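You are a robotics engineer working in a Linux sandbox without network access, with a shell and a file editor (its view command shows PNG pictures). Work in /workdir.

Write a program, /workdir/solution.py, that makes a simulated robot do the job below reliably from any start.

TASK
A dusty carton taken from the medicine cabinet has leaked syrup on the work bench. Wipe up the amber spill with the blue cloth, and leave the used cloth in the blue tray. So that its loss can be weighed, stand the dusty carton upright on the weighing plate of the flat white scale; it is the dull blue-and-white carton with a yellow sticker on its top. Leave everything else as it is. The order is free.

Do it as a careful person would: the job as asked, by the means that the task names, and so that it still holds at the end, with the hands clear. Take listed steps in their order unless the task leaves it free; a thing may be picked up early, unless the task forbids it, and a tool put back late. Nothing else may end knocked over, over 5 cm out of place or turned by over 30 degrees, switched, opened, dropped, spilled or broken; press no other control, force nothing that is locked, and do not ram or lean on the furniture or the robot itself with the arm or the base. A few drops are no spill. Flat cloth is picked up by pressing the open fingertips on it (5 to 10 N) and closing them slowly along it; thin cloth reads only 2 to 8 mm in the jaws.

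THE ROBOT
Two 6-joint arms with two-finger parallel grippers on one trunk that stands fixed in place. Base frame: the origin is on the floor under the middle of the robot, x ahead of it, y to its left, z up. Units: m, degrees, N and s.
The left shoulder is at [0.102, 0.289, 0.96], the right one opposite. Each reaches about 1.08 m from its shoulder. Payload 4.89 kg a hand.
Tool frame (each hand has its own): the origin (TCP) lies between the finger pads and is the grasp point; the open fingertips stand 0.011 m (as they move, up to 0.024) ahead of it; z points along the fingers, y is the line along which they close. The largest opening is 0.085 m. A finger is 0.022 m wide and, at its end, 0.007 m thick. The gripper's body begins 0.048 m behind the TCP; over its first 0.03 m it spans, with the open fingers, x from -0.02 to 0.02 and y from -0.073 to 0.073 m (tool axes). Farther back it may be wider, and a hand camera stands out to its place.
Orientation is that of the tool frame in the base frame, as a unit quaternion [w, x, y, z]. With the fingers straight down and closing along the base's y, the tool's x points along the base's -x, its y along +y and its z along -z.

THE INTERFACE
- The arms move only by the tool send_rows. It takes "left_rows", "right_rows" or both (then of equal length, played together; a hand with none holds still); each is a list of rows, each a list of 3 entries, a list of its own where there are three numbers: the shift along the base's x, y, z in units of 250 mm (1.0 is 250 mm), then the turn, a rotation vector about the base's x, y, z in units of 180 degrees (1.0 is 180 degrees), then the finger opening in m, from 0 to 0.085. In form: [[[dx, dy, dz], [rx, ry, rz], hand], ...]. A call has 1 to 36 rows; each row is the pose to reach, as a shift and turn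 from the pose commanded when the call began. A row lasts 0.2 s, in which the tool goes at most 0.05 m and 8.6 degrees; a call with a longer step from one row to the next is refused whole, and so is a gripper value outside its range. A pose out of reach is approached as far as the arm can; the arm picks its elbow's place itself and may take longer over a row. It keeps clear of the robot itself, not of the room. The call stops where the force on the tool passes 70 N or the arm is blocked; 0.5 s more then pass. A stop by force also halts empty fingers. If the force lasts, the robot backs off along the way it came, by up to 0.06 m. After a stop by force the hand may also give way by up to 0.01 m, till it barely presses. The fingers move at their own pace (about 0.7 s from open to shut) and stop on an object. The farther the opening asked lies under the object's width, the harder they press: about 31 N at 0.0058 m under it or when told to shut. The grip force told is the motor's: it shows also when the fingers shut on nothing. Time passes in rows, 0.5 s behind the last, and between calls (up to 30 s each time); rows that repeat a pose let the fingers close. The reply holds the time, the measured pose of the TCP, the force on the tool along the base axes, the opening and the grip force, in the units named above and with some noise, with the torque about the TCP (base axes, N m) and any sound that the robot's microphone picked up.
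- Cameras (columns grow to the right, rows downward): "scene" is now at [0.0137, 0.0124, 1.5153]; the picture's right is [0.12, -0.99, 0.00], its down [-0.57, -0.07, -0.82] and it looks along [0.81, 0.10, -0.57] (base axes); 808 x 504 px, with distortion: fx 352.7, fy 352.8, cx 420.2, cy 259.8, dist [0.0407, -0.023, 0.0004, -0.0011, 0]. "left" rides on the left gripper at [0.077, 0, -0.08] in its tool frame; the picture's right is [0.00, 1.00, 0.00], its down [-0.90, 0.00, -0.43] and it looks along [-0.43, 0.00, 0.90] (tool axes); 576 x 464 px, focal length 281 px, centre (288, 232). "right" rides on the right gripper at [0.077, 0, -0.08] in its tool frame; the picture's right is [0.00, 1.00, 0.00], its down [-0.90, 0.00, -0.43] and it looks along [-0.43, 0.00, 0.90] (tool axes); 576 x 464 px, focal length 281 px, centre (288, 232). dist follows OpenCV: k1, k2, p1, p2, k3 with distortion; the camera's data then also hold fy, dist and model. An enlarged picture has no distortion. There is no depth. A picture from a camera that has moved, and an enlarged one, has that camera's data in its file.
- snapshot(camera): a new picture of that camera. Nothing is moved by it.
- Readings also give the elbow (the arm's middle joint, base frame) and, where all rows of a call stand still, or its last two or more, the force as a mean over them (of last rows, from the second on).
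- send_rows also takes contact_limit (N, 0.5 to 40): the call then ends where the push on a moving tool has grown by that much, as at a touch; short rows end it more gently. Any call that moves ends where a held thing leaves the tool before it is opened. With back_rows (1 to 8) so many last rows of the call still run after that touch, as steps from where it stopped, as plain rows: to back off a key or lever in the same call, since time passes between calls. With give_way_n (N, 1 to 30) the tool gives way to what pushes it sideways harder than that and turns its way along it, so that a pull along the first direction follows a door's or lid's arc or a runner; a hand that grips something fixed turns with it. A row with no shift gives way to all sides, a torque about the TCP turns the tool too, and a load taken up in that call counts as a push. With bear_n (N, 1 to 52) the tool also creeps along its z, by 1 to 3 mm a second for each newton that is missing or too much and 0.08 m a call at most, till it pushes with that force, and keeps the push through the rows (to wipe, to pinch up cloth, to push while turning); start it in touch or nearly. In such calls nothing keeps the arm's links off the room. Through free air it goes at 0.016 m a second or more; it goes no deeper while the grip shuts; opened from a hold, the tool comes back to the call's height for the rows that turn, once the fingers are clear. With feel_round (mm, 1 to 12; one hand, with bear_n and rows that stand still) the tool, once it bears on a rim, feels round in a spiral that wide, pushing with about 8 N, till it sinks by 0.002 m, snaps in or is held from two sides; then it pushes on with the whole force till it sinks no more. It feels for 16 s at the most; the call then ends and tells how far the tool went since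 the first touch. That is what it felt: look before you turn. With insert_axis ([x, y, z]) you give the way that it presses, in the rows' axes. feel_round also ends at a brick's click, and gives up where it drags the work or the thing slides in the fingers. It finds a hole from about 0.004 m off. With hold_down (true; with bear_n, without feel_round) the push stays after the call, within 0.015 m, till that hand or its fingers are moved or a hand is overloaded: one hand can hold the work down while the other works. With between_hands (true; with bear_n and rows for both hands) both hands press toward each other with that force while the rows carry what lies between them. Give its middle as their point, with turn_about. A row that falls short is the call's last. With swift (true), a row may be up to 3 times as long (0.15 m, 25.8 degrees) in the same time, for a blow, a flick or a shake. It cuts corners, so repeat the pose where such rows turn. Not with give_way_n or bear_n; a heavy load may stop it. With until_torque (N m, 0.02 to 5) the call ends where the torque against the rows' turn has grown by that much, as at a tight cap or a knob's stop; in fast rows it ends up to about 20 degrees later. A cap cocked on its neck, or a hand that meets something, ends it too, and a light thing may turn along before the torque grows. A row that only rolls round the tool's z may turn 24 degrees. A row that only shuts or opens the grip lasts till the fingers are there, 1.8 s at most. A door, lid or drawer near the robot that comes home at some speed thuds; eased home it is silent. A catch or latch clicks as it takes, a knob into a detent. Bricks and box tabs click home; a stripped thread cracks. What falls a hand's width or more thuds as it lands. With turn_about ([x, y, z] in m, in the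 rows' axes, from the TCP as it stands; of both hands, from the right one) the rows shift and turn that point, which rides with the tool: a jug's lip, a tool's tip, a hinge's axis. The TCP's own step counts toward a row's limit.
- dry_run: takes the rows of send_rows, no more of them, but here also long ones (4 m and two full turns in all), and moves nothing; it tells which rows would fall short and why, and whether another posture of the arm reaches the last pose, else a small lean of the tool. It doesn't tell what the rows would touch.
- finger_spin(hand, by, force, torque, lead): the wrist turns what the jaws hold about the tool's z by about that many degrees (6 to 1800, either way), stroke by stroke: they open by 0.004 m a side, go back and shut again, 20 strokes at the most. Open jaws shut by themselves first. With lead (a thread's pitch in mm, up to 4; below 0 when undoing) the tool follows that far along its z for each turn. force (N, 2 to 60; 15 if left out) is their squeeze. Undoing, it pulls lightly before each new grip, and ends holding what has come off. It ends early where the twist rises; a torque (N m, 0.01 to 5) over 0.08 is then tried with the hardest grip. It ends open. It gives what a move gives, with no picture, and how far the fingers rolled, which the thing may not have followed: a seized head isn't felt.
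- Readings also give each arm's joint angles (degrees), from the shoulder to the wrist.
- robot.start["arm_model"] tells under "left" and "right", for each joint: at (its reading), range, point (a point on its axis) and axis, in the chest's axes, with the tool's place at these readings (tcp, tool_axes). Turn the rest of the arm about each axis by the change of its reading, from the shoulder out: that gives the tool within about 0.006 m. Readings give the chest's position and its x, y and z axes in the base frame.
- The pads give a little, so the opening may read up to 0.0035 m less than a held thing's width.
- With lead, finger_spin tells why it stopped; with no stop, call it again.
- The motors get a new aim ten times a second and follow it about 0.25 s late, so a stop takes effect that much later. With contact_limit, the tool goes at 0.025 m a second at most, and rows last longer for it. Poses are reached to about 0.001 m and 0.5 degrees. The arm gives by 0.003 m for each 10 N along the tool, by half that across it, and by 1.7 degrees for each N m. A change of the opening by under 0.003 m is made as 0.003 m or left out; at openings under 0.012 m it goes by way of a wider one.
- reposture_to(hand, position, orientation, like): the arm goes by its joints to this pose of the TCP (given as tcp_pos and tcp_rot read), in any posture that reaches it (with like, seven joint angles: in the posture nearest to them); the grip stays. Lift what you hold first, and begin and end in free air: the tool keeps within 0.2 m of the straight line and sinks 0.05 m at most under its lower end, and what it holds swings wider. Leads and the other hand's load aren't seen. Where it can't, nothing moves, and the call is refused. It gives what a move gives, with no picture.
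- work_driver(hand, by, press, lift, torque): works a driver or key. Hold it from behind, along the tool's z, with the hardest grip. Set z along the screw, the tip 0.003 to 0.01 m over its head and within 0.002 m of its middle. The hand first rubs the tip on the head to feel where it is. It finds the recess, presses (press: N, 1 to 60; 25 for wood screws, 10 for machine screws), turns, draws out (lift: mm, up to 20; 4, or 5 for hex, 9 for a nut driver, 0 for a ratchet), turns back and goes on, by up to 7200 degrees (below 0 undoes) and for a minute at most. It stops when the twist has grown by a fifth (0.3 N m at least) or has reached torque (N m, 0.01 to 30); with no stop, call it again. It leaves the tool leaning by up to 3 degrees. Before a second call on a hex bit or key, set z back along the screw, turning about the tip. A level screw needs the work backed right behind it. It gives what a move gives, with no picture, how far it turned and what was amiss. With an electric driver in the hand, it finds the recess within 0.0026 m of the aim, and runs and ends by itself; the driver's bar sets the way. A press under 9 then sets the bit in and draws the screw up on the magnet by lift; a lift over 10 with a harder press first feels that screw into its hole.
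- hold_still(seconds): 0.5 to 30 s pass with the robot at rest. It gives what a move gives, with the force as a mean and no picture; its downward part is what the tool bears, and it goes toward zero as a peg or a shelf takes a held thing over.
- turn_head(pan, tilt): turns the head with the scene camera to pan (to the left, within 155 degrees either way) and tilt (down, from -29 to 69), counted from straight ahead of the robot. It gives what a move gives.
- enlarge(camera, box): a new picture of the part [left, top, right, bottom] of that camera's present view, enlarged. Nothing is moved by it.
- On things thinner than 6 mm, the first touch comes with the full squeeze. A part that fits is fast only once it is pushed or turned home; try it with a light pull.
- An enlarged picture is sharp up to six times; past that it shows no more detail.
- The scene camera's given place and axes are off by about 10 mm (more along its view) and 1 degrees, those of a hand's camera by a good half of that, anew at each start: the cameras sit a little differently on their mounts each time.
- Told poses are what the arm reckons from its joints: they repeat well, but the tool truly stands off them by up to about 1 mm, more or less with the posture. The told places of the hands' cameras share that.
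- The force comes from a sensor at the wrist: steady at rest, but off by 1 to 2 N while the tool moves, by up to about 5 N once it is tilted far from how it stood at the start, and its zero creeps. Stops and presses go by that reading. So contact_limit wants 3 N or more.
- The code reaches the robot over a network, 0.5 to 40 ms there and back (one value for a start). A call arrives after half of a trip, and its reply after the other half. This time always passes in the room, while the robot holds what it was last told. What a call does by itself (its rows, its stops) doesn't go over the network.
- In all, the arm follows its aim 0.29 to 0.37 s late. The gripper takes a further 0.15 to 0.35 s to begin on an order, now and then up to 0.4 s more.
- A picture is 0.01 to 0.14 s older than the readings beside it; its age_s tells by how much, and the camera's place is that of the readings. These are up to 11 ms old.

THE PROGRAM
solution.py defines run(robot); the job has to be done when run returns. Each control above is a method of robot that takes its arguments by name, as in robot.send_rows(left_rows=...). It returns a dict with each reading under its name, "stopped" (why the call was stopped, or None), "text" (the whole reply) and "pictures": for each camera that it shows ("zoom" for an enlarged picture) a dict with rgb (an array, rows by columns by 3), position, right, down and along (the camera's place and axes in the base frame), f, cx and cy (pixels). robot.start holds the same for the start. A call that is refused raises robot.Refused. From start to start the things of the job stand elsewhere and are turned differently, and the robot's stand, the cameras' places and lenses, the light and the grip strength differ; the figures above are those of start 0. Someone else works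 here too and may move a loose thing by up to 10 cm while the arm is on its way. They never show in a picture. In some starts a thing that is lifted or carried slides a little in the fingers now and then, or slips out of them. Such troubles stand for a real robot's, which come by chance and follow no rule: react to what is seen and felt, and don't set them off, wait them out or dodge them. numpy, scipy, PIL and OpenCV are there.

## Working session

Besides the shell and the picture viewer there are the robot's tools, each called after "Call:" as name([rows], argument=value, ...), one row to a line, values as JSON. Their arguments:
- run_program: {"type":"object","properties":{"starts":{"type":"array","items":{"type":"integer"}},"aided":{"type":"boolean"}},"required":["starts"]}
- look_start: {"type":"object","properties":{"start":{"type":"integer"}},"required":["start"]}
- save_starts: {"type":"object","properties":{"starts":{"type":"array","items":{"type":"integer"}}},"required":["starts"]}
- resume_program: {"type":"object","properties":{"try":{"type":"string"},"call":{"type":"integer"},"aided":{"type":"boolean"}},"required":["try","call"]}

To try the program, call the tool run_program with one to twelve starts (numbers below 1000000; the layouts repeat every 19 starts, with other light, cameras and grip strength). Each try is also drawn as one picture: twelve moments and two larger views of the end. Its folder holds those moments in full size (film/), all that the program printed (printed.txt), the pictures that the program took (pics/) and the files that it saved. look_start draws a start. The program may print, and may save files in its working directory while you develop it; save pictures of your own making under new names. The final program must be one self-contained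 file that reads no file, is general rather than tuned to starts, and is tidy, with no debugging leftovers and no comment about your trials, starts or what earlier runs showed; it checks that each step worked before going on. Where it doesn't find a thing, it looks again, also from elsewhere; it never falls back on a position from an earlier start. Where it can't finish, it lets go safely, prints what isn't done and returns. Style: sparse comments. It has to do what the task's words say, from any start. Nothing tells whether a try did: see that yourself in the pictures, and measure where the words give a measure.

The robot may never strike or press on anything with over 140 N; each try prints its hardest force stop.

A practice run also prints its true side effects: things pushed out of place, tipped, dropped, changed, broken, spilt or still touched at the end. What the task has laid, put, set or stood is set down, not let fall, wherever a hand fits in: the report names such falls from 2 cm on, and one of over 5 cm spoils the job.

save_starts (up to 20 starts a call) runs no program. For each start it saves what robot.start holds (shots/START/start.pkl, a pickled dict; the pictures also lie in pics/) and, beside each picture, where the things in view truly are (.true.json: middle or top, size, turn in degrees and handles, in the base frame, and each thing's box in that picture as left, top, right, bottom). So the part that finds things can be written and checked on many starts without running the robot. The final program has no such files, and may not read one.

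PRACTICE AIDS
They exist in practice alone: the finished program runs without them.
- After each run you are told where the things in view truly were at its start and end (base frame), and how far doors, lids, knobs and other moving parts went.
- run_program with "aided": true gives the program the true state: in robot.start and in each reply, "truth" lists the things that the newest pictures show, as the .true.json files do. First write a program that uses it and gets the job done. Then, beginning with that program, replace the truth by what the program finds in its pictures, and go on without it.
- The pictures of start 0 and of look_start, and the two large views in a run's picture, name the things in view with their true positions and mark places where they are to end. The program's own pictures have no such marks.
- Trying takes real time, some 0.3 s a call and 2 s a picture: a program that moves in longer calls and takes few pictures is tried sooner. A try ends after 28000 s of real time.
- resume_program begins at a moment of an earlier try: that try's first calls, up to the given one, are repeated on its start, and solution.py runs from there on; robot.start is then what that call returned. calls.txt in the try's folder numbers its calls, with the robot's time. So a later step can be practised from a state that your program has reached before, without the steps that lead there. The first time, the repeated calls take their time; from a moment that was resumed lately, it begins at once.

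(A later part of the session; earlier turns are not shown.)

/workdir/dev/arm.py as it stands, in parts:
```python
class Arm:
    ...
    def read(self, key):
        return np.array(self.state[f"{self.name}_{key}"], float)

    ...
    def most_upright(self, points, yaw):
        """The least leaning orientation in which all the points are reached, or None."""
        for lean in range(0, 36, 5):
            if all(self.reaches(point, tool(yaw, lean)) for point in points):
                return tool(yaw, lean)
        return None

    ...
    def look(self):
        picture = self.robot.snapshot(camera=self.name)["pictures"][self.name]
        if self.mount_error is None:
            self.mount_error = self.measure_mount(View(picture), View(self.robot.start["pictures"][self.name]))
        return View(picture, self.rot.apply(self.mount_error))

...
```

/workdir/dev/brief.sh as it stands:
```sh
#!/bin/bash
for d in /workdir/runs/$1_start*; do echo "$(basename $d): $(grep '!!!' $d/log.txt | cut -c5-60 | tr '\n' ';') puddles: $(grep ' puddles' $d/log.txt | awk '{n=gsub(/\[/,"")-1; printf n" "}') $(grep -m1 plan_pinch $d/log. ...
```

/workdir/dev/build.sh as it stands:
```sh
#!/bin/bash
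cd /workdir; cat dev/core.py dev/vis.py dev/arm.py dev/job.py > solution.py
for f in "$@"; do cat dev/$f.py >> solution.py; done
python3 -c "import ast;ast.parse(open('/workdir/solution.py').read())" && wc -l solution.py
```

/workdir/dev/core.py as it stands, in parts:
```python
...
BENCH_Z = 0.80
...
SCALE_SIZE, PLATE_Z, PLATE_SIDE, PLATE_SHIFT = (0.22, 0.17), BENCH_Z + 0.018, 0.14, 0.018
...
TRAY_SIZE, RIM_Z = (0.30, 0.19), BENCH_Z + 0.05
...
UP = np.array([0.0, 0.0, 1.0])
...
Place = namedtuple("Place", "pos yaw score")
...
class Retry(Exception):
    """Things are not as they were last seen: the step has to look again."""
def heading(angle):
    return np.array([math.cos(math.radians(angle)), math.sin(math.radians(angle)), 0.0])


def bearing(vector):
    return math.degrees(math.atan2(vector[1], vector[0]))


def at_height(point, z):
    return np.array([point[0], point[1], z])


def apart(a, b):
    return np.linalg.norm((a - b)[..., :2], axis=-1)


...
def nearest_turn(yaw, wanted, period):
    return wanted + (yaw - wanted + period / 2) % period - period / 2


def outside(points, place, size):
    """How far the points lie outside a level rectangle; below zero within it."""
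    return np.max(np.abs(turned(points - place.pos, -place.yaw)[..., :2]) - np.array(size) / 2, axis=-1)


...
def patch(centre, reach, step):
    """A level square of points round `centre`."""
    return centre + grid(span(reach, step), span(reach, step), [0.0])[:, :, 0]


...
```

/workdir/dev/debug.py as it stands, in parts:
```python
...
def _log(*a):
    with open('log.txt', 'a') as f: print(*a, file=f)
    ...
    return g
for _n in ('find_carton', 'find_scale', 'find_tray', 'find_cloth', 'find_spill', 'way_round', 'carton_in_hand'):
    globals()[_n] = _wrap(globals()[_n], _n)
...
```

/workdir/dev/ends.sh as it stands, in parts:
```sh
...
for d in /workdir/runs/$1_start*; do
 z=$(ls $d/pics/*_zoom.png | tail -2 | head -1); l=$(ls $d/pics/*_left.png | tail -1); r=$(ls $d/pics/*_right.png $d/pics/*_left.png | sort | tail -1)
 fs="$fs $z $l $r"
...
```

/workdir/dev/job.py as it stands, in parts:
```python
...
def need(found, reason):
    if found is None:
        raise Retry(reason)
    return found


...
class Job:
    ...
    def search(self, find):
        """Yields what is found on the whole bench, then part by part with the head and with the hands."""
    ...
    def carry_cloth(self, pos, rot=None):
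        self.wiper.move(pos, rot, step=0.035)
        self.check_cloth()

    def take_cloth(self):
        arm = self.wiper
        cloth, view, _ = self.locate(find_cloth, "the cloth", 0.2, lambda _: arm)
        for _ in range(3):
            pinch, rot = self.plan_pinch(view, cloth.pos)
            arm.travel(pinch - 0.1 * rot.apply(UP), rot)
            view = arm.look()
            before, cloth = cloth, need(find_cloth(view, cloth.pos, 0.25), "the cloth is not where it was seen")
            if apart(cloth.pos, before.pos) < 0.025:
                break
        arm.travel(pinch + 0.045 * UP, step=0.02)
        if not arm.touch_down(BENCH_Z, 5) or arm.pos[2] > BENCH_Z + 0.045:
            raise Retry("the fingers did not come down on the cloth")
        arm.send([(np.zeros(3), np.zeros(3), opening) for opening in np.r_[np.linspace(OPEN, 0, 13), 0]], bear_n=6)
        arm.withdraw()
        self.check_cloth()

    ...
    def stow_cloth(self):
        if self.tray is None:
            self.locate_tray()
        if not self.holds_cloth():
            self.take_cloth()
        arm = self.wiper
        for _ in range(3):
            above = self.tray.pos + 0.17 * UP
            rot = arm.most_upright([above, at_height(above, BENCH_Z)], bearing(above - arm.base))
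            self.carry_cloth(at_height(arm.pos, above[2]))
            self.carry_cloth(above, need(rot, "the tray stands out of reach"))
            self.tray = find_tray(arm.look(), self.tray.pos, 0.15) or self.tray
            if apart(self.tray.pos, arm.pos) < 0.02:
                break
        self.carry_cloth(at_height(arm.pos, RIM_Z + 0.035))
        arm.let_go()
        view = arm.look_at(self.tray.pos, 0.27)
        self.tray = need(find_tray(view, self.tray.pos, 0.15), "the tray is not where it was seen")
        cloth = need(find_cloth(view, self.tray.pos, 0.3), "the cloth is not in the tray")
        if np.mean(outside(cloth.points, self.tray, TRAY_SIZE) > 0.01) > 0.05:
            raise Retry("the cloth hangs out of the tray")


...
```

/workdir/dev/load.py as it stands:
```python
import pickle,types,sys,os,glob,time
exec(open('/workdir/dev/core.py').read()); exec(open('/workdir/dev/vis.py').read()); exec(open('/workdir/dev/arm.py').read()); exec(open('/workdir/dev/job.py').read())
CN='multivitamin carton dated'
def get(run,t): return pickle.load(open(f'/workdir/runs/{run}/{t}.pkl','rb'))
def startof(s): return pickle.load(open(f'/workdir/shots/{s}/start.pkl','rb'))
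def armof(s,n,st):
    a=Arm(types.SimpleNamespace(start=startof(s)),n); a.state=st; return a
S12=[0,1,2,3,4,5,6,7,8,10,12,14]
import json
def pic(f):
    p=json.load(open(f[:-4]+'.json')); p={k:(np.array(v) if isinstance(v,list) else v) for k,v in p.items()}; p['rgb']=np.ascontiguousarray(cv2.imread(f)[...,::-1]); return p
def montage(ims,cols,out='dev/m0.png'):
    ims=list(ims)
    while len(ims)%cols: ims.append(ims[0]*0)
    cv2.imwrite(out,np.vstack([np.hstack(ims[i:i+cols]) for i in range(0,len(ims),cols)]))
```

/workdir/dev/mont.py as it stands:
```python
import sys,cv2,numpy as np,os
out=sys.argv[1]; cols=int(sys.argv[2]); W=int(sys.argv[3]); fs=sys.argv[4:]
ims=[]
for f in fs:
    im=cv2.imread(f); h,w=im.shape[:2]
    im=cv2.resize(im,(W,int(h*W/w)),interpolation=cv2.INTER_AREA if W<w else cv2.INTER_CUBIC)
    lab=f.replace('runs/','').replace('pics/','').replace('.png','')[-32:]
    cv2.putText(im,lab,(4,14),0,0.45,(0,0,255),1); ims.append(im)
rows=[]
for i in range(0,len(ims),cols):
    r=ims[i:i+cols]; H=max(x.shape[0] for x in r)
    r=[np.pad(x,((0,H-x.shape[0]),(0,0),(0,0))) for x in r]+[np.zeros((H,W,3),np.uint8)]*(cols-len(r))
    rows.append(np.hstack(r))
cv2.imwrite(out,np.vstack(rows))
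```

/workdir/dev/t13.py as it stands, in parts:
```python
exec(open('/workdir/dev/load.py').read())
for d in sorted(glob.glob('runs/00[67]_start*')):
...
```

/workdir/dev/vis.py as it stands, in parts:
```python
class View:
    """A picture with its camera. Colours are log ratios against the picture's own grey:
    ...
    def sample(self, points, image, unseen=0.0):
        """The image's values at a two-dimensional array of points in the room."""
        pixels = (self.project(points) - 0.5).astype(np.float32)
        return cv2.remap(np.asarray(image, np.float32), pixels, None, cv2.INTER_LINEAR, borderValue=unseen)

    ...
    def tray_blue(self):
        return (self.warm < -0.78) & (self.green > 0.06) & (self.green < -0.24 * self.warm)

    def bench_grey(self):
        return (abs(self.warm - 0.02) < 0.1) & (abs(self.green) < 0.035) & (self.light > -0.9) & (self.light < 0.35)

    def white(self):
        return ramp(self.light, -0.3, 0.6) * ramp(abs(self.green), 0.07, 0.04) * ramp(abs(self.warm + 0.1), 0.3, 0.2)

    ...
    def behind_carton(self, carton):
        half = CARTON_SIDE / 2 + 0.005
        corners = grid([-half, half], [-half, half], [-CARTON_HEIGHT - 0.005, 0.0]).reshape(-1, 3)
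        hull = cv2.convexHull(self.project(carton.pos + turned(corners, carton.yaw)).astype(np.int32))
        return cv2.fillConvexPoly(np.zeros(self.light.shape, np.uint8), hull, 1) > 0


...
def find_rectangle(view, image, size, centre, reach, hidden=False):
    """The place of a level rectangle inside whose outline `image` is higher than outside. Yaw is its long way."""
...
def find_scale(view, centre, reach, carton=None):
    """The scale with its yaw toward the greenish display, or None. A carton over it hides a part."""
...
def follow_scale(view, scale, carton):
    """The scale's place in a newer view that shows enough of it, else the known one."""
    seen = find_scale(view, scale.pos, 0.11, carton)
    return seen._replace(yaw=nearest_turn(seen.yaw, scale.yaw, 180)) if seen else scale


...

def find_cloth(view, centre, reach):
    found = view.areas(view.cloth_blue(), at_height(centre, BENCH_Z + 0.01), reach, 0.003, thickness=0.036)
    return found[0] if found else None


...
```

```bash
cd /workdir; dev/brief.sh 010; tail -62 runs/010_start14057/log.txt | cut -c1-200; ls runs/010_start14057/pics/*.png | tail -16
```

```text
010_start10723:  puddles: 1 3 0 0  tool(2,15)] w 0.0043
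010_start11874:  puddles: 1 2 0 1 0  tool(-1,20)] w 0.0064
010_start12936:  puddles: 1 4 0 0  tool(-1,20)] w 0.0087
010_start14057: Retry the cloth is not in the tray;Unfinished the cloth is nowhere to be seen; puddles: 1 3 0 1 0  tool(-1,20)] w 0.0056
010_start2002:  puddles: 1 4 0 0  tool(2,15)] w 0.0072
010_start3071:  puddles: 1 3 0 0  tool(-15,35)] w 0.0064
010_start4118:  puddles: 1 3 0 0  tool(-3,35)] w 0.0063
010_start5263:  puddles: 1 3 1 0 0  tool(-1,20)] w 0.0048
010_start6377:  puddles: 1 5 0 0  tool(-15,35)] w 0.006
010_start7409:  puddles: 1 2 0 0  tool(-0,20)] w 0.0072
010_start8555: Retry the carton slid in the fingers; puddles: 1 3 1 0 0  tool(-3,25)] w 0.0049
010_start9681:  puddles: 1 3 2 0 0  tool(-3,25)] w 0.004
 94  169.2 l 36 {'bear_n': 8} [0.7674, 0.1572, 0.8292] F [3.4, 0.3, 7.7] w 0.0048  
 95  177.0 l 36 {'bear_n': 8} [0.7676, 0.109, 0.8288] F [-3.5, 2.1, 9.3] w 0.0048  
 96  178.3 l 3  [0.7682, 0.1079, 0.8858] F [0.5, 0.2, -0.1] w 0.0048  
 97  179.7 l 4  [0.7686, 0.108, 0.9898] F [-0.3, 0.0, 0.3] w 0.0048  
 98  181.8 l 7  [0.7706, 0.3086, 1.0103] F [-0.2, -0.5, 0.4] w 0.0048  
 99 enlarge {'camera': 'scene', 'box': [352, 230, 461, 324]}
    puddles [A([0.672 0.11 ] n7)]
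100  184.1 l 8  [0.672, 0.1096, 1.0102] F [-0.4, 0.6, 0.2] w 0.0048  
101  185.8 l 5  [0.6721, 0.1095, 0.8747] F [-0.1, 0.4, 0.8] w 0.0048  
102  188.9 l 18 {'contact_limit': 5} [0.672, 0.1098, 0.8356] F [-0.2, 0.7, 2.2] w 0.0048 stopped in row 13 (left hand): the force on the tool changed by as much as was asked; the  
103  193.5 l 20 {'bear_n': 8} [0.6619, 0.1047, 0.8292] F [-0.7, 4.0, 9.6] w 0.0048  
104  194.8 l 3  [0.6617, 0.1037, 0.8855] F [0.3, 0.7, -0.1] w 0.0048  
105  196.2 l 4  [0.6613, 0.1037, 0.9905] F [-0.3, 0.4, 0.3] w 0.0048  
106  198.5 l 8  [0.771, 0.3085, 1.0097] F [-0.1, 0.3, 0.1] w 0.0048  
107 enlarge {'camera': 'scene', 'box': [352, 230, 461, 324]}
    puddles []
108  199.6 l 2  [0.7712, 0.3083, 1.02] F [0.1, 0.2, 0.0] w 0.0048  
109  201.9 l 8  [0.7274, 0.5362, 1.02] F [0.3, 0.0, -0.1] w 0.0048  
110 snapshot {'camera': 'left'}
    find_tray P([0.554 0.534 0.85 ] 2 s0.39)
111  203.0 l 2  [0.7275, 0.536, 1.02] F [-0.1, 0.1, -0.4] w 0.0048  
112  204.9 l 6  [0.5537, 0.5342, 1.0196] F [-0.2, 0.7, 0.1] w 0.0048  
113 snapshot {'camera': 'left'}
    find_tray None
114  206.6 l 5  [0.5545, 0.5349, 0.8863] F [-0.6, 0.3, 1.7] w 0.0048  
115  210.9 l 18 {'contact_limit': 4} [0.5542, 0.5345, 0.8188] F [-0.4, 0.7, 0.5] w 0.0048  
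116  212.7 l 1  [0.5542, 0.5345, 0.8188] F [-0.1, 0.7, 0.8] w 0.072  
117  215.0 l 8  [0.5542, 0.5356, 0.9901] F [0.2, 0.0, 0.3] w 0.0725  
118  216.6 l 5  [0.5544, 0.5343, 1.1205] F [-0.3, 0.5, 0.0] w 0.0851  
119 snapshot {'camera': 'left'}
    find_tray P([0.733 0.536 0.85 ] 0 s1.00)
    find_cloth None
!!! Retry the cloth is not in the tray
120  218.2 l 4  [0.4499, 0.5697, 1.1494] F [0.1, 0.3, 0.1] w 0.0851  
121 enlarge {'camera': 'scene', 'box': [195, 196, 642, 347]}
    find_cloth None
122 enlarge {'camera': 'scene', 'box': [310, 200, 511, 337]}
    find_cloth None
123 enlarge {'camera': 'scene', 'box': [428, 204, 642, 347]}
    find_cloth None
124 enlarge {'camera': 'scene', 'box': [195, 196, 412, 328]}
    find_cloth None
125  222.4 l 16  [0.8019, 0.1198, 1.0952] F [-0.9, 0.5, 0.3] w 0.0851  
126 snapshot {'camera': 'left'}
    find_cloth None
127  226.4 l 16  [0.45, 0.5701, 1.1504] F [0.2, 0.4, 0.3] w 0.0851  
128  229.8 r 14  [0.7995, -0.2146, 1.0952] F [-0.3, 0.0, -0.3] w 0.0851  
129 snapshot {'camera': 'right'}
    find_cloth None
130  233.3 r 14  [0.4497, -0.5702, 1.15] F [-0.3, 0.3, -0.1] w 0.0851  
131  236.4 l 12  [0.8497, 0.4, 1.0994] F [-0.7, 0.1, 0.6] w 0.0851  
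132 snapshot {'camera': 'left'}
    find_cloth None
!!! Unfinished the cloth is nowhere to be seen
133  239.5 l 12  [0.4503, 0.5702, 1.1504] F [0.2, -0.1, 0.1] w 0.0851  
134 enlarge {'camera': 'scene', 'box': [195, 196, 642, 347]}
    find_scale P([ 0.734 -0.23   0.818] 90 s0.59)
135  243.7 r 13  [0.7347, -0.2297, 1.0481] F [-0.9, -0.1, -0.2] w 0.0851  
136 snapshot {'camera': 'right'}
    find_scale P([ 0.742 -0.23   0.818] 90 s0.47)
    find_carton P([ 0.748 -0.244  0.917] 221 s0.86)
137  247.2 r 13  [0.4491, -0.57, 1.1496] F [-0.1, 0.3, -0.3] w 0.0851  
runs/010_start14057/pics/089_zoom.png
runs/010_start14057/pics/112_zoom.png
runs/010_start14057/pics/124_zoom.png
runs/010_start14057/pics/133_zoom.png
runs/010_start14057/pics/137_left.png
runs/010_start14057/pics/140_left.png
runs/010_start14057/pics/147_left.png
runs/010_start14057/pics/149_zoom.png
runs/010_start14057/pics/150_zoom.png
runs/010_start14057/pics/151_zoom.png
runs/010_start14057/pics/152_zoom.png
runs/010_start14057/pics/155_left.png
runs/010_start14057/pics/158_right.png
runs/010_start14057/pics/162_left.png
runs/010_start14057/pics/164_zoom.png
runs/010_start14057/pics/166_right.png
```

View /workdir/runs/010_start14057/film.png

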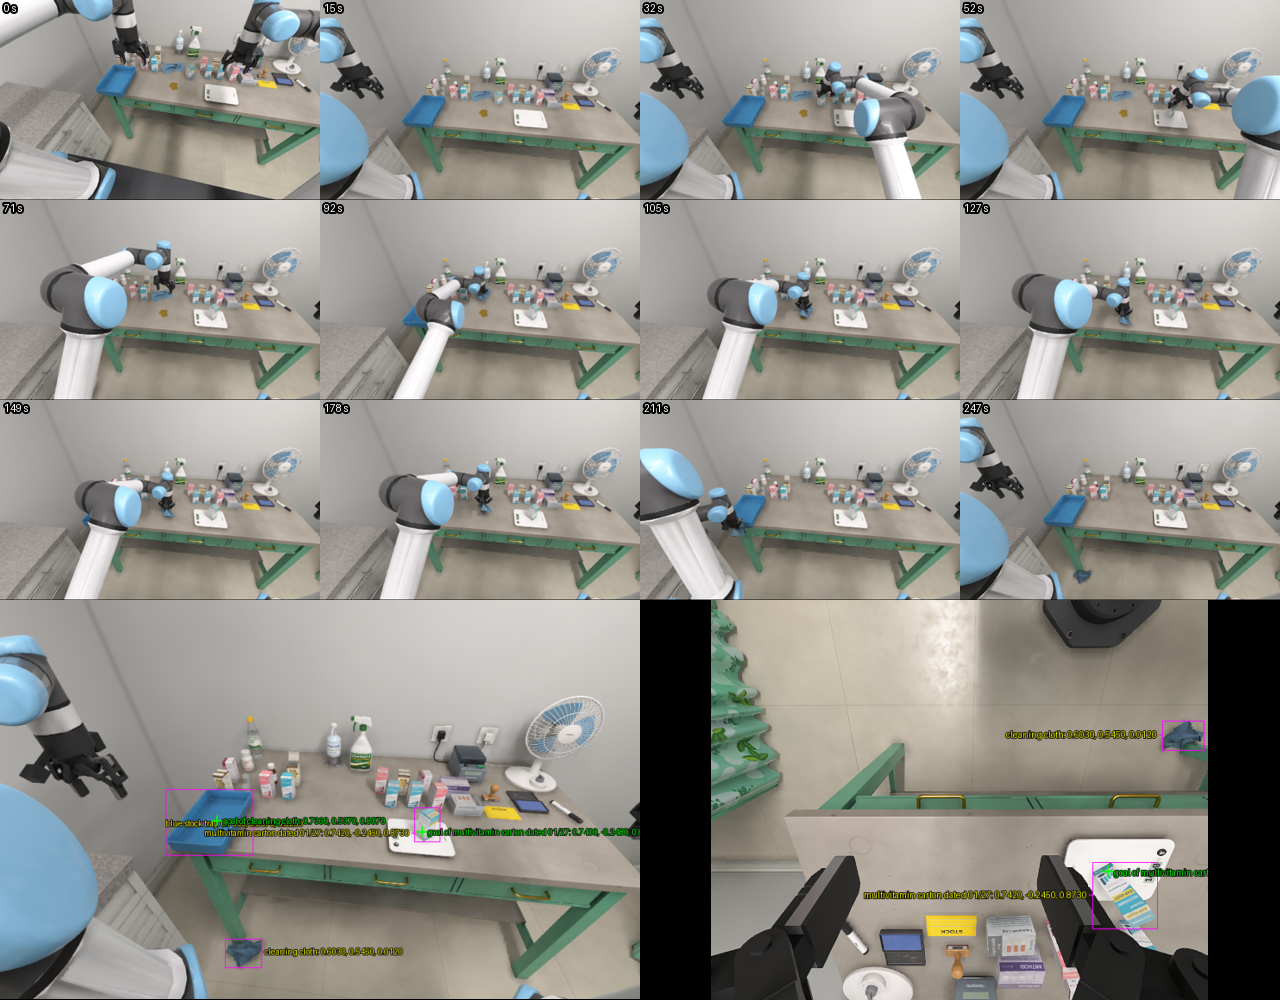

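```bash
cd /workdir; python3 - <<'EOF'
exec(open('/workdir/dev/load.py').read())
import re
fs=[]
for d in sorted(glob.glob('/workdir/runs/0[01]*_*')):
    if int(os.path.basename(d)[:3])<8: continue
    l=sorted(glob.glob(d+'/pics/*_left.png'))
    log=[x for x in open(d+'/log.txt') if 'find_tray' in x]
    print(os.path.basename(d),[re.sub(r'.*find_tray ','',x.strip()) for x in log[1:3]])
    if any(k in d for k in ('14057','12936','t130','t139','2002')): fs.append(l[-2] if '14057' not in d else d+'/pics/137_left.png')
fs.append('/workdir/runs/010_start14057/pics/140_left.png')
os.system('python3 dev/mont.py dev/m0.png 3 480 '+' '.join(fs))
EOF
```

```text
008_start130 ['P([0.735 0.537 0.85 ] 2 s0.98)', 'P([0.734 0.536 0.85 ] 2 s0.61)']
008_start131 ['P([0.798 0.379 0.85 ] -76 s0.93)', 'P([0.798 0.378 0.85 ] -75 s0.82)']
008_start132 ['P([0.716 0.337 0.85 ] 86 s1.00)', 'P([0.716 0.335 0.85 ] 86 s0.82)']
008_start133 ['P([0.719 0.439 0.85 ] 68 s0.98)', 'P([0.719 0.436 0.85 ] 66 s0.83)']
008_start134 ['P([0.762 0.426 0.85 ] -86 s0.97)', 'P([0.762 0.426 0.85 ] -86 s0.82)']
008_start138 ['P([0.743 0.376 0.85 ] 70 s0.95)', 'P([0.743 0.376 0.85 ] 70 s0.80)']
008_start139 ['P([0.727 0.527 0.85 ] -2 s0.68)', 'P([0.727 0.528 0.85 ] -2 s0.42)']
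008_start141 ['P([0.77  0.502 0.85 ] -90 s0.96)', 'P([0.77  0.501 0.85 ] -90 s0.87)']
009_start152 ['P([0.721 0.436 0.85 ] 68 s0.96)', 'P([0.72  0.435 0.85 ] 68 s0.78)']
009_start153 ['P([0.763 0.425 0.85 ] -86 s0.95)', 'P([0.763 0.424 0.85 ] -86 s0.81)']
009_start157 ['P([0.744 0.375 0.85 ] 70 s1.00)', 'P([0.744 0.375 0.85 ] 70 s0.89)']
009_start160 ['P([0.767 0.496 0.85 ] -88 s0.99)', 'P([0.767 0.497 0.85 ] -88 s0.86)']
010_start10723 ['P([0.727 0.489 0.85 ] -78 s0.94)', 'P([0.728 0.49  0.85 ] -78 s0.82)']
010_start11874 ['P([0.715 0.333 0.85 ] 86 s0.96)', 'P([0.714 0.334 0.85 ] -94 s0.80)']
010_start12936 ['P([0.728 0.535 0.85 ] 2 s1.00)', 'P([0.728 0.534 0.85 ] 0 s0.37)']
010_start14057 ['P([0.728 0.536 0.85 ] 0 s1.00)', 'P([0.554 0.534 0.85 ] 2 s0.39)']
010_start2002 ['P([0.724 0.489 0.85 ] -78 s0.95)', 'P([0.725 0.489 0.85 ] -76 s0.84)']
010_start3071 ['P([0.757 0.433 0.85 ] 81 s0.96)', 'P([0.755 0.434 0.85 ] 80 s0.75)']
010_start4118 ['P([0.76  0.393 0.85 ] -80 s0.99)', 'P([0.76  0.393 0.85 ] -80 s0.62)']
010_start5263 ['P([0.719 0.432 0.85 ] 68 s1.00)', 'P([0.718 0.431 0.85 ] 68 s0.82)']
010_start6377 ['P([0.754 0.43  0.85 ] 81 s1.00)', 'P([0.752 0.43  0.85 ] 81 s0.83)']
010_start7409 ['P([0.716 0.341 0.85 ] 86 s0.96)', 'P([0.715 0.341 0.85 ] 86 s0.89)']
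010_start8555 ['P([0.743 0.376 0.85 ] 70 s0.99)', 'P([0.739 0.378 0.85 ] 74 s0.43)']
010_start9681 ['P([0.693 0.341 0.85 ] -87 s0.98)', 'P([0.692 0.34  0.85 ] -86 s0.75)']
```

View /workdir/dev/m0.png

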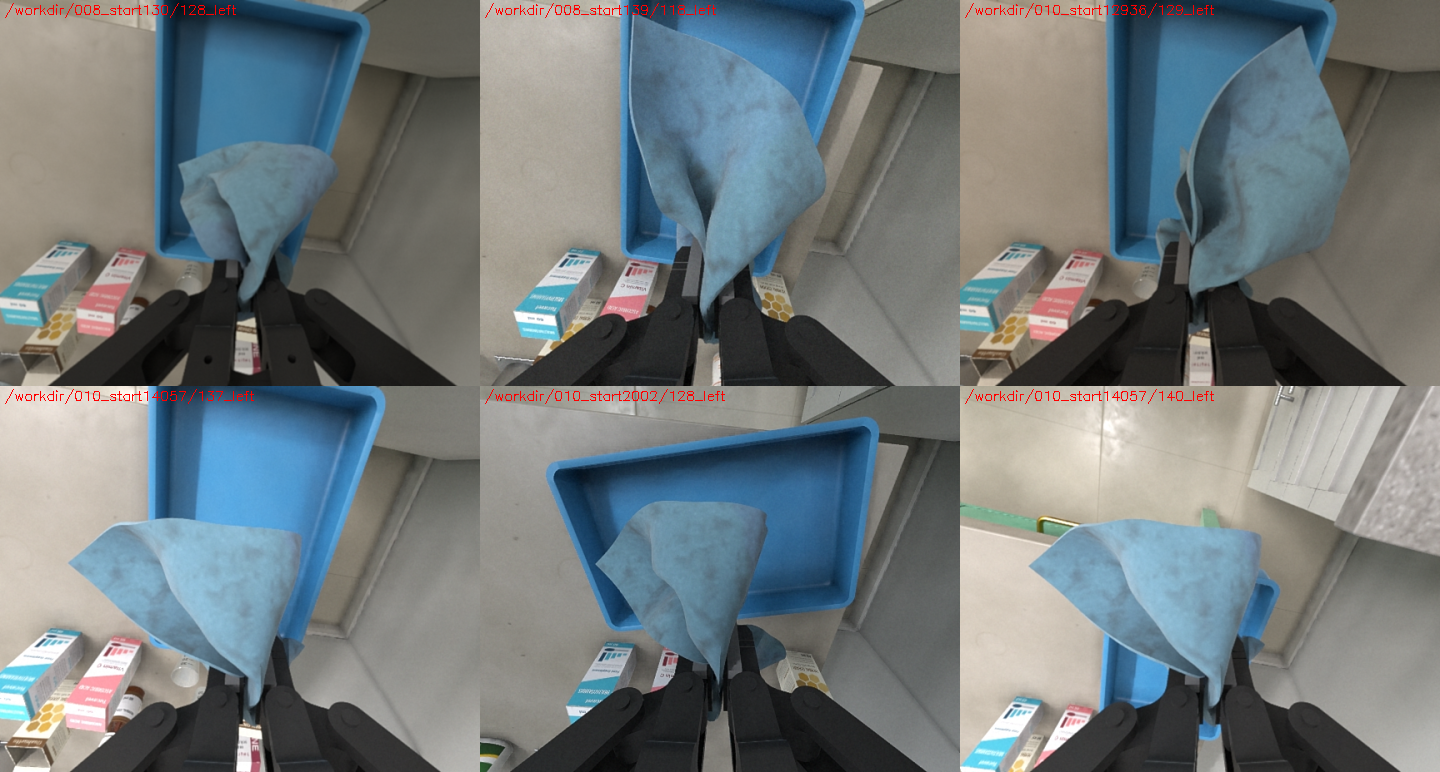

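```bash
cd /workdir; python3 - <<'EOF'
import glob,os,re,numpy as np
for d in sorted(glob.glob('/workdir/runs/0[01]*_*')):
    if int(os.path.basename(d)[:3])<8: continue
    out=[];ref=None
    for x in open(d+'/log.txt'):
        if 'find_scale' in x:
            m=re.search(r'\[(.*)\] (\S+) s(\S+)\)',x)
            if not m: out.append('-'); continue
            p=np.array(m[1].split(),float); out.append((p,float(m[2]),float(m[3])))
    ref=out[1][0]
    print(os.path.basename(d)[9:],' '.join(o if o=='-' else '%.2f/%d%s'%(o[2],1000*np.linalg.norm(o[0]-ref),'' if abs(o[1]-90)<6 else '(y%d)'%o[1]) for o in out))
EOF
```

```text
130 0.63/12 0.49/0 - - - - 0.29/2 0.37/2 0.60/8 0.47/0
131 0.48/15 0.44/0 - - - 0.32/0 0.32/0 0.40/2 0.45/8 0.45/0
132 0.64/27 0.52/0 - - - - 0.34/0 0.35/0 0.41/2 0.61/8 0.49/0
133 0.61/8 0.49/0 - - - - 0.29/2 0.30/2 0.41/2 0.58/10 0.48/2
134 0.51/24 0.51/0 - - - - - - 0.35/0 0.28/2 0.40/2 0.51/11 0.48/0
138 0.63/16 0.48/0 0.63/16 0.48/0 - - - - 0.34/2 0.35/0 0.41/2 0.59/2 0.46/2
139 0.59/30 0.50/0 - - - - - - - 0.37/0 0.57/8 0.47/0
141 0.54/30 0.47/0 - - - - 0.32/2 0.39/2 0.47/2 0.53/6 0.40/0
152 0.67/19 0.51/0 - - - - - 0.29/2 0.31/2 0.43/2 0.62/8 0.48/0
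153 0.65/14 0.52/0 - - - - - - 0.34/2 0.30/0 0.42/0 0.61/14 0.49/0
157 0.65/11 0.47/0 - - - - 0.32/0 0.33/4 0.40/0 0.60/1 0.47/0
160 0.59/12 0.53/0 - - 0.34/4 0.31/2 - 0.34/2 0.56/2 0.51/2
10723 0.42/24 0.53/0 0.29/4 - - 0.29/4 - 0.36/2 0.40/7 0.50/2
11874 0.62/18 0.54/0 - - - - - 0.32/0 0.34/0 0.42/0 0.58/2 0.49/0
12936 0.58/18 0.51/0 - - - - 0.28/2 0.38/2 0.55/2 0.48/2
14057 0.62/26 0.51/0 - - - - 0.31/2 0.41/0 0.59/6 0.47/2
2002 0.62/22 0.53/0 - - - 0.28/2 - 0.33/4 0.59/5 0.51/2
3071 0.62/18 0.48/0 - - - - - - 0.34/0 0.59/2 0.48/0
4118 0.64/8 0.50/0 - - - - - 0.28/2 0.35/0 - 0.39/0 0.61/4 0.48/0
5263 0.68/21 0.53/0 - - - - - 0.32/0 0.34/0 0.45/0 0.63/10 0.49/0
6377 0.46/39 0.49/0 - - - - - - 0.32/0 0.45/8 0.49/0
7409 0.50/24 0.50/0 - - - - - 0.29/2 0.34/2 0.42/0 0.49/7 0.49/0
8555 0.66/15 0.51/0 0.65/15 0.51/0 - - - - 0.34/0 0.35/0 0.42/0 0.60/8 0.50/2
9681 0.44/16 0.47/0 - - - - 0.31/4 0.40/2 0.43/4 0.48/0
```

```bash
cd /workdir; cat > dev/t14.py <<'EOF'
exec(open('/workdir/dev/load.py').read())
import re
def P(x):
    m=re.search(r'\[(.*)\] (\S+) s(\S+)\)',x); return m and Place(np.array(m[1].split(),float),float(m[2]),float(m[3]))
def events(d):
    """yield (picture file, hand, following log lines)"""
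    L=open(d+'/log.txt').read().split('\n'); pics=sorted(f for f in glob.glob(d+'/pics/*.png') if not os.path.basename(f).startswith('000'))
    idx=[i for i,l in enumerate(L) if re.match(r' *\d+ (snapshot|enlarge)',l)]
    assert len(idx)==len(pics),(len(idx),len(pics))
    mount={}
    for k,(i,f) in enumerate(zip(idx,pics)):
        j=i+1
        while j<len(L) and not re.match(r' *\d+ ',L[j]): j+=1
        hand=f[:-4].split('_')[-1]; after=L[i+1:j]
        for l in after:
            if 'mount' in l: mount[hand]=np.array(re.search(r'\[(.*)\]',l)[1].split(),float)
        yield f,hand,after,mount.get(hand)
def viewof(f,mount):
    p=pic(f)
    T=np.array([[0,1,0],[-0.903,0,-0.43],[-0.43,0,0.903]])
    R=np.array([p['right'],p['down'],p['along']]).T@T
    return View(p,R@mount if mount is not None else np.zeros(3))
RUNS=[d for d in sorted(glob.glob('/workdir/runs/0[01]*_*')) if int(os.path.basename(d)[:3])>=8]
EOF
cat > dev/t15.py <<'EOF'
exec(open('/workdir/dev/t14.py').read())
def misfit(view,tray):
    points = patch(tray.pos, 0.2, 0.005)
    beyond = outside(points, tray, TRAY_SIZE)
    blue, bench = view.sample(points, view.tray_blue()), view.sample(points, view.bench_grey())
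    return (blue[beyond > 0.015].sum() + bench[beyond < -0.015].sum())*0.005**2, blue.sum()*0.005**2
for d in RUNS:
    tr=[(f,m,P(l)) for f,h,a,m in events(d) for l in a if 'find_tray' in l]
    tray=tr[1][2]; f,m,_=tr[2]; v=viewof(f,m)
    p=pic(f)
    row=['%.4f/%.3f'%misfit(v,tray)]
    for r in (0.04,0.08):
        row.append('|'+' '.join('%.4f'%misfit(v,tray._replace(pos=tray.pos+r*heading(a)))[0] for a in (0,90,180,270)))
    print(os.path.basename(d)[9:].ljust(6),*row)
EOF
python3 dev/t15.py
```

```text
130    0.0000/0.033 |0.0062 0.0125 0.0019 0.0094 |0.0108 0.0305 0.0028 0.0246
131    0.0000/0.042 |0.0086 0.0080 0.0080 0.0075 |0.0205 0.0186 0.0202 0.0172
132    0.0000/0.040 |0.0094 0.0082 0.0086 0.0081 |0.0248 0.0167 0.0221 0.0122
133    0.0000/0.031 |0.0081 0.0073 0.0078 0.0065 |0.0215 0.0200 0.0202 0.0181
134    0.0000/0.028 |0.0095 0.0080 0.0085 0.0082 |0.0227 0.0162 0.0180 0.0140
138    0.0000/0.030 |0.0082 0.0076 0.0091 0.0073 |0.0217 0.0192 0.0218 0.0171
139    0.0000/0.017 |0.0025 0.0087 0.0021 0.0086 |0.0064 0.0224 0.0031 0.0210
141    0.0000/0.035 |0.0092 0.0088 0.0100 0.0069 |0.0231 0.0161 0.0183 0.0159
152    0.0000/0.041 |0.0089 0.0070 0.0069 0.0074 |0.0259 0.0193 0.0191 0.0207
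153    0.0000/0.038 |0.0101 0.0084 0.0089 0.0082 |0.0255 0.0150 0.0186 0.0168
157    0.0000/0.041 |0.0098 0.0074 0.0086 0.0072 |0.0259 0.0194 0.0210 0.0200
160    0.0000/0.037 |0.0094 0.0077 0.0103 0.0085 |0.0255 0.0154 0.0192 0.0159
10723  0.0000/0.036 |0.0094 0.0081 0.0094 0.0079 |0.0230 0.0177 0.0188 0.0154
11874  0.0000/0.033 |0.0083 0.0079 0.0077 0.0072 |0.0205 0.0166 0.0190 0.0109
12936  0.0000/0.027 |0.0043 0.0082 0.0015 0.0062 |0.0087 0.0223 0.0019 0.0174
14057  0.0000/0.027 |0.0037 0.0083 0.0001 0.0097 |0.0106 0.0229 0.0009 0.0203
2002   0.0000/0.037 |0.0104 0.0081 0.0096 0.0077 |0.0249 0.0137 0.0203 0.0171
3071   0.0000/0.028 |0.0096 0.0078 0.0070 0.0084 |0.0225 0.0138 0.0146 0.0128
4118   0.0000/0.028 |0.0094 0.0038 0.0077 0.0059 |0.0226 0.0103 0.0155 0.0130
5263   0.0000/0.042 |0.0087 0.0069 0.0066 0.0075 |0.0261 0.0189 0.0184 0.0207
6377   0.0000/0.043 |0.0097 0.0081 0.0091 0.0081 |0.0268 0.0165 0.0220 0.0165
7409   0.0000/0.037 |0.0107 0.0083 0.0102 0.0079 |0.0265 0.0153 0.0218 0.0167
8555   0.0000/0.032 |0.0075 0.0068 0.0074 0.0048 |0.0205 0.0177 0.0188 0.0121
9681   0.0000/0.028 |0.0075 0.0087 0.0069 0.0076 |0.0190 0.0166 0.0146 0.0144
```

```bash
cd /workdir; cat > dev/t16.py <<'EOF'
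exec(open('/workdir/dev/t14.py').read())
def fit(view,centre,reach,carton):
    hidden = (view.light < -1.1) | view.behind_carton(carton)
    return find_rectangle(view, view.white(), SCALE_SIZE, at_height(centre, PLATE_Z), reach, hidden)
rng=np.random.default_rng(0)
for d in RUNS[::2]:
    ev=list(events(d)); sc=[P(l) for f,h,a,m in ev for l in a if 'find_scale' in l][1]
    row=[]
    for f,h,a,m in ev:
        if any('carton_in_hand' in l for l in a) and any('find_scale' in l for l in a):
            c=P([l for l in a if 'carton_in_hand' in l][0]); v=viewof(f,m)
            here,far=fit(v,sc.pos,0,c),fit(v,sc.pos,0.11,c)
            w=sc.pos+0.06*heading(rng.uniform(0,360)); h2=fit(v,w,0,c)
            row.append('%.2f,%.2f(%d),%.2f'%(here.score,far.score,1000*apart(far.pos,sc.pos),h2.score))
    print(os.path.basename(d)[9:].ljust(6),*row)
EOF
python3 dev/t16.py
```

```text
130    0.06,0.05(85),0.00 0.13,0.14(35),0.03 0.16,0.15(35),0.07 0.05,0.05(6),0.04 0.28,0.28(2),0.07
132    0.25,0.19(32),0.08 0.27,0.27(4),0.10 0.20,0.20(4),0.16 0.23,0.23(4),0.04 0.34,0.34(2),0.09 0.35,0.35(0),0.10
134    0.04,0.13(71),0.04 0.14,0.11(75),0.06 0.16,0.10(80),0.05 0.15,0.14(26),0.12 0.19,0.19(2),0.13 0.24,0.24(2),0.04 0.35,0.35(0),0.09 0.29,0.29(2),0.03
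139    0.17,0.17(2),0.05 0.18,0.21(38),0.05 0.22,0.21(36),0.04 0.20,0.20(6),0.05 0.22,0.22(2),0.06 0.29,0.22(34),0.07 0.30,0.17(35),0.04
152    0.19,0.16(33),0.06 0.21,0.12(27),0.07 0.17,0.17(2),0.06 0.20,0.20(2),0.12 0.25,0.25(2),0.10 0.29,0.29(2),0.05 0.30,0.30(2),0.05
157    0.15,0.18(41),0.10 0.15,0.15(60),0.02 0.04,0.15(75),0.06 0.26,0.26(4),0.15 0.32,0.32(0),0.07 0.34,0.34(0),0.05
10723  0.30,0.30(4),0.04 0.25,0.25(4),0.07 0.28,0.28(4),0.02 0.29,0.29(2),0.09 0.25,0.25(4),0.05
12936  0.07,0.05(85),0.07 0.13,0.13(34),0.04 0.16,0.16(5),0.06 0.15,0.15(2),0.06 0.29,0.29(4),0.08
2002   0.29,0.29(4),0.06 0.25,0.14(10),0.05 0.25,0.09(24),0.04 0.29,0.29(2),0.07 0.24,0.24(2),0.02
4118   0.07,0.21(82),0.04 0.07,0.22(62),0.07 0.14,0.18(54),0.10 0.17,0.14(46),0.07 0.18,0.14(73),0.05 0.28,0.28(2),0.05 0.34,0.34(0),0.12 0.25,0.25(0),0.03
6377   0.14,0.11(103),0.06 0.15,0.13(44),0.03 0.15,0.15(2),0.03 0.17,0.17(0),0.06 0.18,0.18(0),0.01 0.18,0.18(2),0.05
8555   0.15,0.18(39),0.07 0.16,0.15(55),0.06 0.04,0.14(77),0.04 0.25,0.25(2),0.06 0.34,0.34(0),0.07 0.35,0.35(0),0.06
```

```bash
cd /workdir; python3 - <<'EOF'
p='/workdir/dev/job.py'; s=open(p).read()
old=s[s.index("        for _ in range(3):\n            above = self.tray.pos"):s.index("        self.carry_cloth(at_height(arm.pos, RIM_Z + 0.035))")]
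new='''        above = self.tray.pos + 0.17 * UP
        rot = arm.most_upright([above, at_height(above, BENCH_Z)], bearing(above - arm.base))
        self.carry_cloth(at_height(arm.pos, above[2]))
        self.carry_cloth(above, need(rot, "the tray stands out of reach"))
        if tray_has_moved(arm.look(), self.tray):
            # The cloth hides too much to find the tray anew, so it is laid aside first.
            self.carry_cloth(at_height((self.spill or self.tray).pos, above[2]))
            self.tray = None
            raise Retry("the tray is not where it was seen")
'''
s=s.replace(old,new)
open(p,'w').write(s)
p='/workdir/dev/vis.py'; s=open(p).read()
s=s.replace('''    seen = find_scale(view, scale.pos, 0.11, carton)
    return seen._replace(yaw=nearest_turn(seen.yaw, scale.yaw, 180)) if seen else scale
''','''    seen = find_scale(view, scale.pos, 0.11, carton) or scale
    yaw = nearest_turn(seen.yaw, scale.yaw, 180)
    return seen._replace(yaw=yaw) if abs(yaw - scale.yaw) < 40 else scale
''')
s=s.replace('''def find_cloth(view''','''def tray_has_moved(view, tray):
    """Whether its blue shows outside its known outline, or the bench inside."""
    step = 0.005
    points = patch(tray.pos, 0.2, step)
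    beyond = outside(points, tray, TRAY_SIZE)
    amiss = view.sample(points, view.tray_blue()) * (beyond > 0.015) + view.sample(points, view.bench_grey()) * (beyond < -0.015)
    return amiss.sum() * step ** 2 > 0.007


def find_cloth(view''')
open(p,'w').write(s)
p='/workdir/dev/debug.py'; s=open(p).read()
s=s.replace("'way_round', ","'way_round', 'tray_has_moved', ")
open(p,'w').write(s)
EOF
cat > dev/inject.py <<'EOF'

_run2 = run
def run(robot):
    stow, done = Job.stow_cloth, set()
    def stow_cloth(self):
        if 'tray' not in done:
            done.add('tray'); _log('FAKE tray shift')
            self.tray = self.tray._replace(pos=self.tray.pos + [0.03, -0.07, 0])
        return stow(self)
    Job.stow_cloth = stow_cloth
    take = Job.take_carton
    def take_carton(self, carton, scale):
        if 'carton' not in done:
            done.add('carton'); a = (robot.start['left_tcp_pos'][0] * 1e5) % 360; _log('FAKE carton shift', a)
            carton = carton._replace(pos=carton.pos + 0.09 * heading(a))
        return take(self, carton, scale)
    Job.take_carton = take_carton
    _run2(robot)
EOF
dev/build.sh debug inject
```

```text
868 solution.py
```

Call:
run_program(starts=[14057,161,163,165], aided=true)

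```text
start 14057: the program ran to its end; ended at 294 s after 147 calls; force stops 0; side effects: none; picture: runs/011_start14057/film.png
truly, at the start (base frame, m): cleaning cloth middle [1.009, 0.152, 0.81], its own corners [[1.099, 0.102, 0.804], [0.96, 0.07, 0.801], [0.897, 0.188, 0.801], [1.063, 0.244, 0.801]], 51% lying open; blue stock tray middle [0.727, 0.537, 0.825], turned 91.0 degrees; multivitamin carton dated 01/27 middle [0.907, 0.004, 0.855], turned -51.0 degrees; bench scale pan top [0.74, -0.248, 0.818], turned 180.0 degrees; bench scale tare button middle [0.685, -0.144, 0.819], slid to -0.0 (shut 0.0, open 0.002); bench scale middle [0.74, -0.23, 0.809], turned 180.0 degrees; multivitamin carton middle [0.94, -0.23, 0.855], turned -86.0 degrees; multivitamin carton middle [0.935, -0.14, 0.855], turned -97.0 degrees; vitamin C syrup carton middle [0.932, -0.32, 0.857], turned -79.0 degrees
truly, at the end (base frame, m): cleaning cloth middle [0.73, 0.541, 0.823], its own corners [[0.748, 0.569, 0.805], [0.706, 0.524, 0.805], [0.741, 0.496, 0.805], [0.715, 0.546, 0.805]], 22% lying open; blue stock tray middle [0.727, 0.537, 0.825], turned 91.0 degrees; multivitamin carton dated 01/27 middle [0.743, -0.243, 0.873], turned -50.0 degrees; bench scale pan top [0.74, -0.248, 0.818], turned 180.0 degrees
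truly, parts that move: bench scale tare button slides from 0 (shut) to 2 (open) mm: -0 at the start, -0 to -0 on the way, -0 at the end; middle bench drawer slides from 0 (shut) to 320 (open) mm: 0 at the start, 0 to 0 on the way, 0 at the end; multivitamin carton flap turns from 0 (shut) to 170 (open) degrees: -0 at the start, -0 to -0 on the way, -0 at the end; spray bottle trigger turns from 0 (shut) to 20 (open) degrees: -0 at the start, -0 to -0 on the way, -0 at the end; cough syrup carton flap turns from 0 (shut) to 170 (open) degrees: 125 at the start, 125 to 125 on the way, 125 at the end; hand rub pump slides from 0 (shut) to 13 (open) mm: -0 at the start, -0 to -0 on the way, -0 at the end; vitamin C syrup carton flap turns from 0 (shut) to 170 (open) degrees: -0 at the start, -0 to -0 on the way, -0 at the end; left bench drawer slides from 0 (shut) to 320 (open) mm: 0 at the start, 0 to 0 on the way, 0 at the end

start 161: the program ran to its end; ended at 269 s after 138 calls; force stops 0; side effects: none; picture: runs/011_start161/film.png
truly, at the start (base frame, m): cleaning cloth middle [1.009, 0.152, 0.81], its own corners [[1.099, 0.102, 0.804], [0.96, 0.07, 0.801], [0.897, 0.188, 0.801], [1.063, 0.244, 0.801]], 51% lying open; blue stock tray middle [0.768, 0.478, 0.825], turned 1.0 degrees; multivitamin carton dated 01/27 middle [0.814, -0.045, 0.855], turned -14.0 degrees; bench scale pan top [0.74, -0.248, 0.818], turned 180.0 degrees; vitamin C syrup carton flap middle [0.94, 0.39, 0.915], turned to -0.0 degrees (shut 0.0, open 170.0); multivitamin carton flap middle [0.94, 0.3, 0.911], turned to -0.0 degrees (shut 0.0, open 170.0); bench scale tare button middle [0.685, -0.144, 0.819], slid to -0.0 (shut 0.0, open 0.002); opened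 vitamin C syrup carton middle [0.94, 0.39, 0.857], turned -94.0 degrees; opened multivitamin carton middle [0.94, 0.3, 0.855], turned -90.0 degrees; dosing cup middle [0.94, 0.49, 0.821], turned -90.0 degrees; bench scale middle [0.74, -0.23, 0.809], turned 180.0 degrees; expired cough syrup carton middle [0.935, 0.585, 0.853], turned -96.0 degrees; lid middle [1.04, 0.4, 0.892], turned -90.0 degrees; left bench drawer middle [0.816, 0.328, 0.678], slid to 0.0 (shut 0.0, open 0.32); cough syrup bottle middle [1.04, 0.4, 0.848], turned -90.0 degrees; dosing cup middle [1.02, 0.52, 0.821], turned -90.0 degrees
truly, at the end (base frame, m): cleaning cloth middle [0.762, 0.472, 0.821], its own corners [[0.775, 0.507, 0.805], [0.73, 0.459, 0.805], [0.78, 0.456, 0.806], [0.754, 0.5, 0.805]], 20% lying open; blue stock tray middle [0.768, 0.478, 0.825], turned 1.0 degrees; multivitamin carton dated 01/27 middle [0.74, -0.246, 0.873], turned -13.0 degrees; bench scale pan top [0.74, -0.248, 0.818], turned 180.0 degrees
truly, parts that move: vitamin C syrup carton flap turns from 0 (shut) to 170 (open) degrees: -0 at the start, -0 to -0 on the way, -0 at the end; multivitamin carton flap turns from 0 (shut) to 170 (open) degrees: -0 at the start, -0 to -0 on the way, -0 at the end; bench scale tare button slides from 0 (shut) to 2 (open) mm: -0 at the start, -0 to -0 on the way, -0 at the end; left bench drawer slides from 0 (shut) to 320 (open) mm: 0 at the start, 0 to 0 on the way, 0 at the end; middle bench drawer slides from 0 (shut) to 320 (open) mm: 0 at the start, 0 to 0 on the way, 0 at the end; spray bottle trigger turns from 0 (shut) to 20 (open) degrees: -0 at the start, -0 to -0 on the way, -0 at the end; cough syrup carton flap turns from 0 (shut) to 170 (open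) degrees: 125 at the start, 125 to 125 on the way, 125 at the end; hand rub pump slides from 0 (shut) to 13 (open) mm: -0 at the start, -0 to -0 on the way, -0 at the end

start 163: the program ran to its end; ended at 261 s after 136 calls; force stops 0; side effects: none; picture: runs/011_start163/film.png
truly, at the start (base frame, m): cleaning cloth middle [1.009, 0.152, 0.81], its own corners [[1.099, 0.102, 0.804], [0.96, 0.07, 0.801], [0.897, 0.188, 0.801], [1.063, 0.244, 0.801]], 51% lying open; blue stock tray middle [0.774, 0.45, 0.825], turned 171.0 degrees; multivitamin carton dated 01/27 middle [0.701, 0.015, 0.855], turned 125.0 degrees; bench scale pan top [0.74, -0.248, 0.818], turned 180.0 degrees; bench scale tare button middle [0.685, -0.144, 0.819], slid to -0.0 (shut 0.0, open 0.002); bench scale middle [0.74, -0.23, 0.809], turned 180.0 degrees; vitamin C syrup carton flap middle [0.94, 0.39, 0.915], turned to -0.0 degrees (shut 0.0, open 170.0); multivitamin carton flap middle [0.94, 0.3, 0.911], turned to -0.0 degrees (shut 0.0, open 170.0); opened vitamin C syrup carton middle [0.94, 0.39, 0.857], turned -94.0 degrees; opened multivitamin carton middle [0.94, 0.3, 0.855], turned -90.0 degrees
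truly, at the end (base frame, m): cleaning cloth middle [0.774, 0.447, 0.824], its own corners [[0.804, 0.479, 0.807], [0.744, 0.447, 0.806], [0.798, 0.433, 0.805], [0.741, 0.46, 0.805]], 18% lying open; blue stock tray middle [0.774, 0.45, 0.825], turned 171.0 degrees; multivitamin carton dated 01/27 middle [0.742, -0.248, 0.873], turned 125.0 degrees; bench scale pan top [0.74, -0.248, 0.818], turned 180.0 degrees
truly, parts that move: bench scale tare button slides from 0 (shut) to 2 (open) mm: -0 at the start, -0 to -0 on the way, -0 at the end; vitamin C syrup carton flap turns from 0 (shut) to 170 (open) degrees: -0 at the start, -0 to -0 on the way, -0 at the end; multivitamin carton flap turns from 0 (shut) to 170 (open) degrees: -0 at the start, -0 to -0 on the way, -0 at the end; middle bench drawer slides from 0 (shut) to 320 (open) mm: 0 at the start, 0 to 0 on the way, 0 at the end; left bench drawer slides from 0 (shut) to 320 (open) mm: 0 at the start, 0 to 0 on the way, 0 at the end; cough syrup carton flap turns from 0 (shut) to 170 (open) degrees: 125 at the start, 125 to 125 on the way, 125 at the end; spray bottle trigger turns from 0 (shut) to 20 (open) degrees: -0 at the start, -0 to -0 on the way, -0 at the end; hand rub pump slides from 0 (shut) to 13 (open) mm: -0 at the start, -0 to -0 on the way, -0 at the end

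start 165: the program ran to its end; ended at 278 s after 146 calls; force stops 0; side effects: none; picture: runs/011_start165/film.png
truly, at the start (base frame, m): cleaning cloth middle [1.009, 0.202, 0.81], its own corners [[1.099, 0.152, 0.804], [0.96, 0.12, 0.801], [0.897, 0.238, 0.801], [1.063, 0.294, 0.801]], 51% lying open; blue stock tray middle [0.773, 0.543, 0.825], turned 169.0 degrees; multivitamin carton dated 01/27 middle [0.637, 0.151, 0.855], turned 112.0 degrees; bench scale pan top [0.74, -0.198, 0.818], turned 180.0 degrees; vitamin C syrup carton flap middle [0.94, 0.44, 0.915], turned to -0.0 degrees (shut 0.0, open 170.0); bench scale tare button middle [0.685, -0.094, 0.819], slid to -0.0 (shut 0.0, open 0.002); multivitamin carton flap middle [0.94, 0.35, 0.911], turned to -0.0 degrees (shut 0.0, open 170.0); opened vitamin C syrup carton middle [0.94, 0.44, 0.857], turned -94.0 degrees; expired cough syrup carton middle [0.935, 0.635, 0.853], turned -96.0 degrees; dosing cup middle [0.94, 0.54, 0.821], turned -90.0 degrees; opened multivitamin carton middle [0.94, 0.35, 0.855], turned -90.0 degrees
truly, at the end (base frame, m): cleaning cloth middle [0.768, 0.543, 0.821], its own corners [[0.821, 0.571, 0.805], [0.753, 0.531, 0.805], [0.795, 0.521, 0.805], [0.769, 0.524, 0.805]], 19% lying open; blue stock tray middle [0.773, 0.543, 0.825], turned 169.0 degrees; multivitamin carton dated 01/27 middle [0.741, -0.197, 0.873], turned 112.0 degrees; bench scale pan top [0.74, -0.198, 0.818], turned 180.0 degrees
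truly, parts that move: vitamin C syrup carton flap turns from 0 (shut) to 170 (open) degrees: -0 at the start, -0 to -0 on the way, -0 at the end; bench scale tare button slides from 0 (shut) to 2 (open) mm: -0 at the start, -0 to -0 on the way, -0 at the end; multivitamin carton flap turns from 0 (shut) to 170 (open) degrees: -0 at the start, -0 to -0 on the way, -0 at the end; middle bench drawer slides from 0 (shut) to 320 (open) mm: 0 at the start, 0 to 0 on the way, 0 at the end; left bench drawer slides from 0 (shut) to 320 (open) mm: 0 at the start, 0 to 0 on the way, 0 at the end; cough syrup carton flap turns from 0 (shut) to 170 (open) degrees: 125 at the start, 125 to 125 on the way, 125 at the end; spray bottle trigger turns from 0 (shut) to 20 (open) degrees: -0 at the start, -0 to -0 on the way, -0 at the end; hand rub pump slides from 0 (shut) to 13 (open) mm: -0 at the start, -0 to -0 on the way, -0 at the end
```

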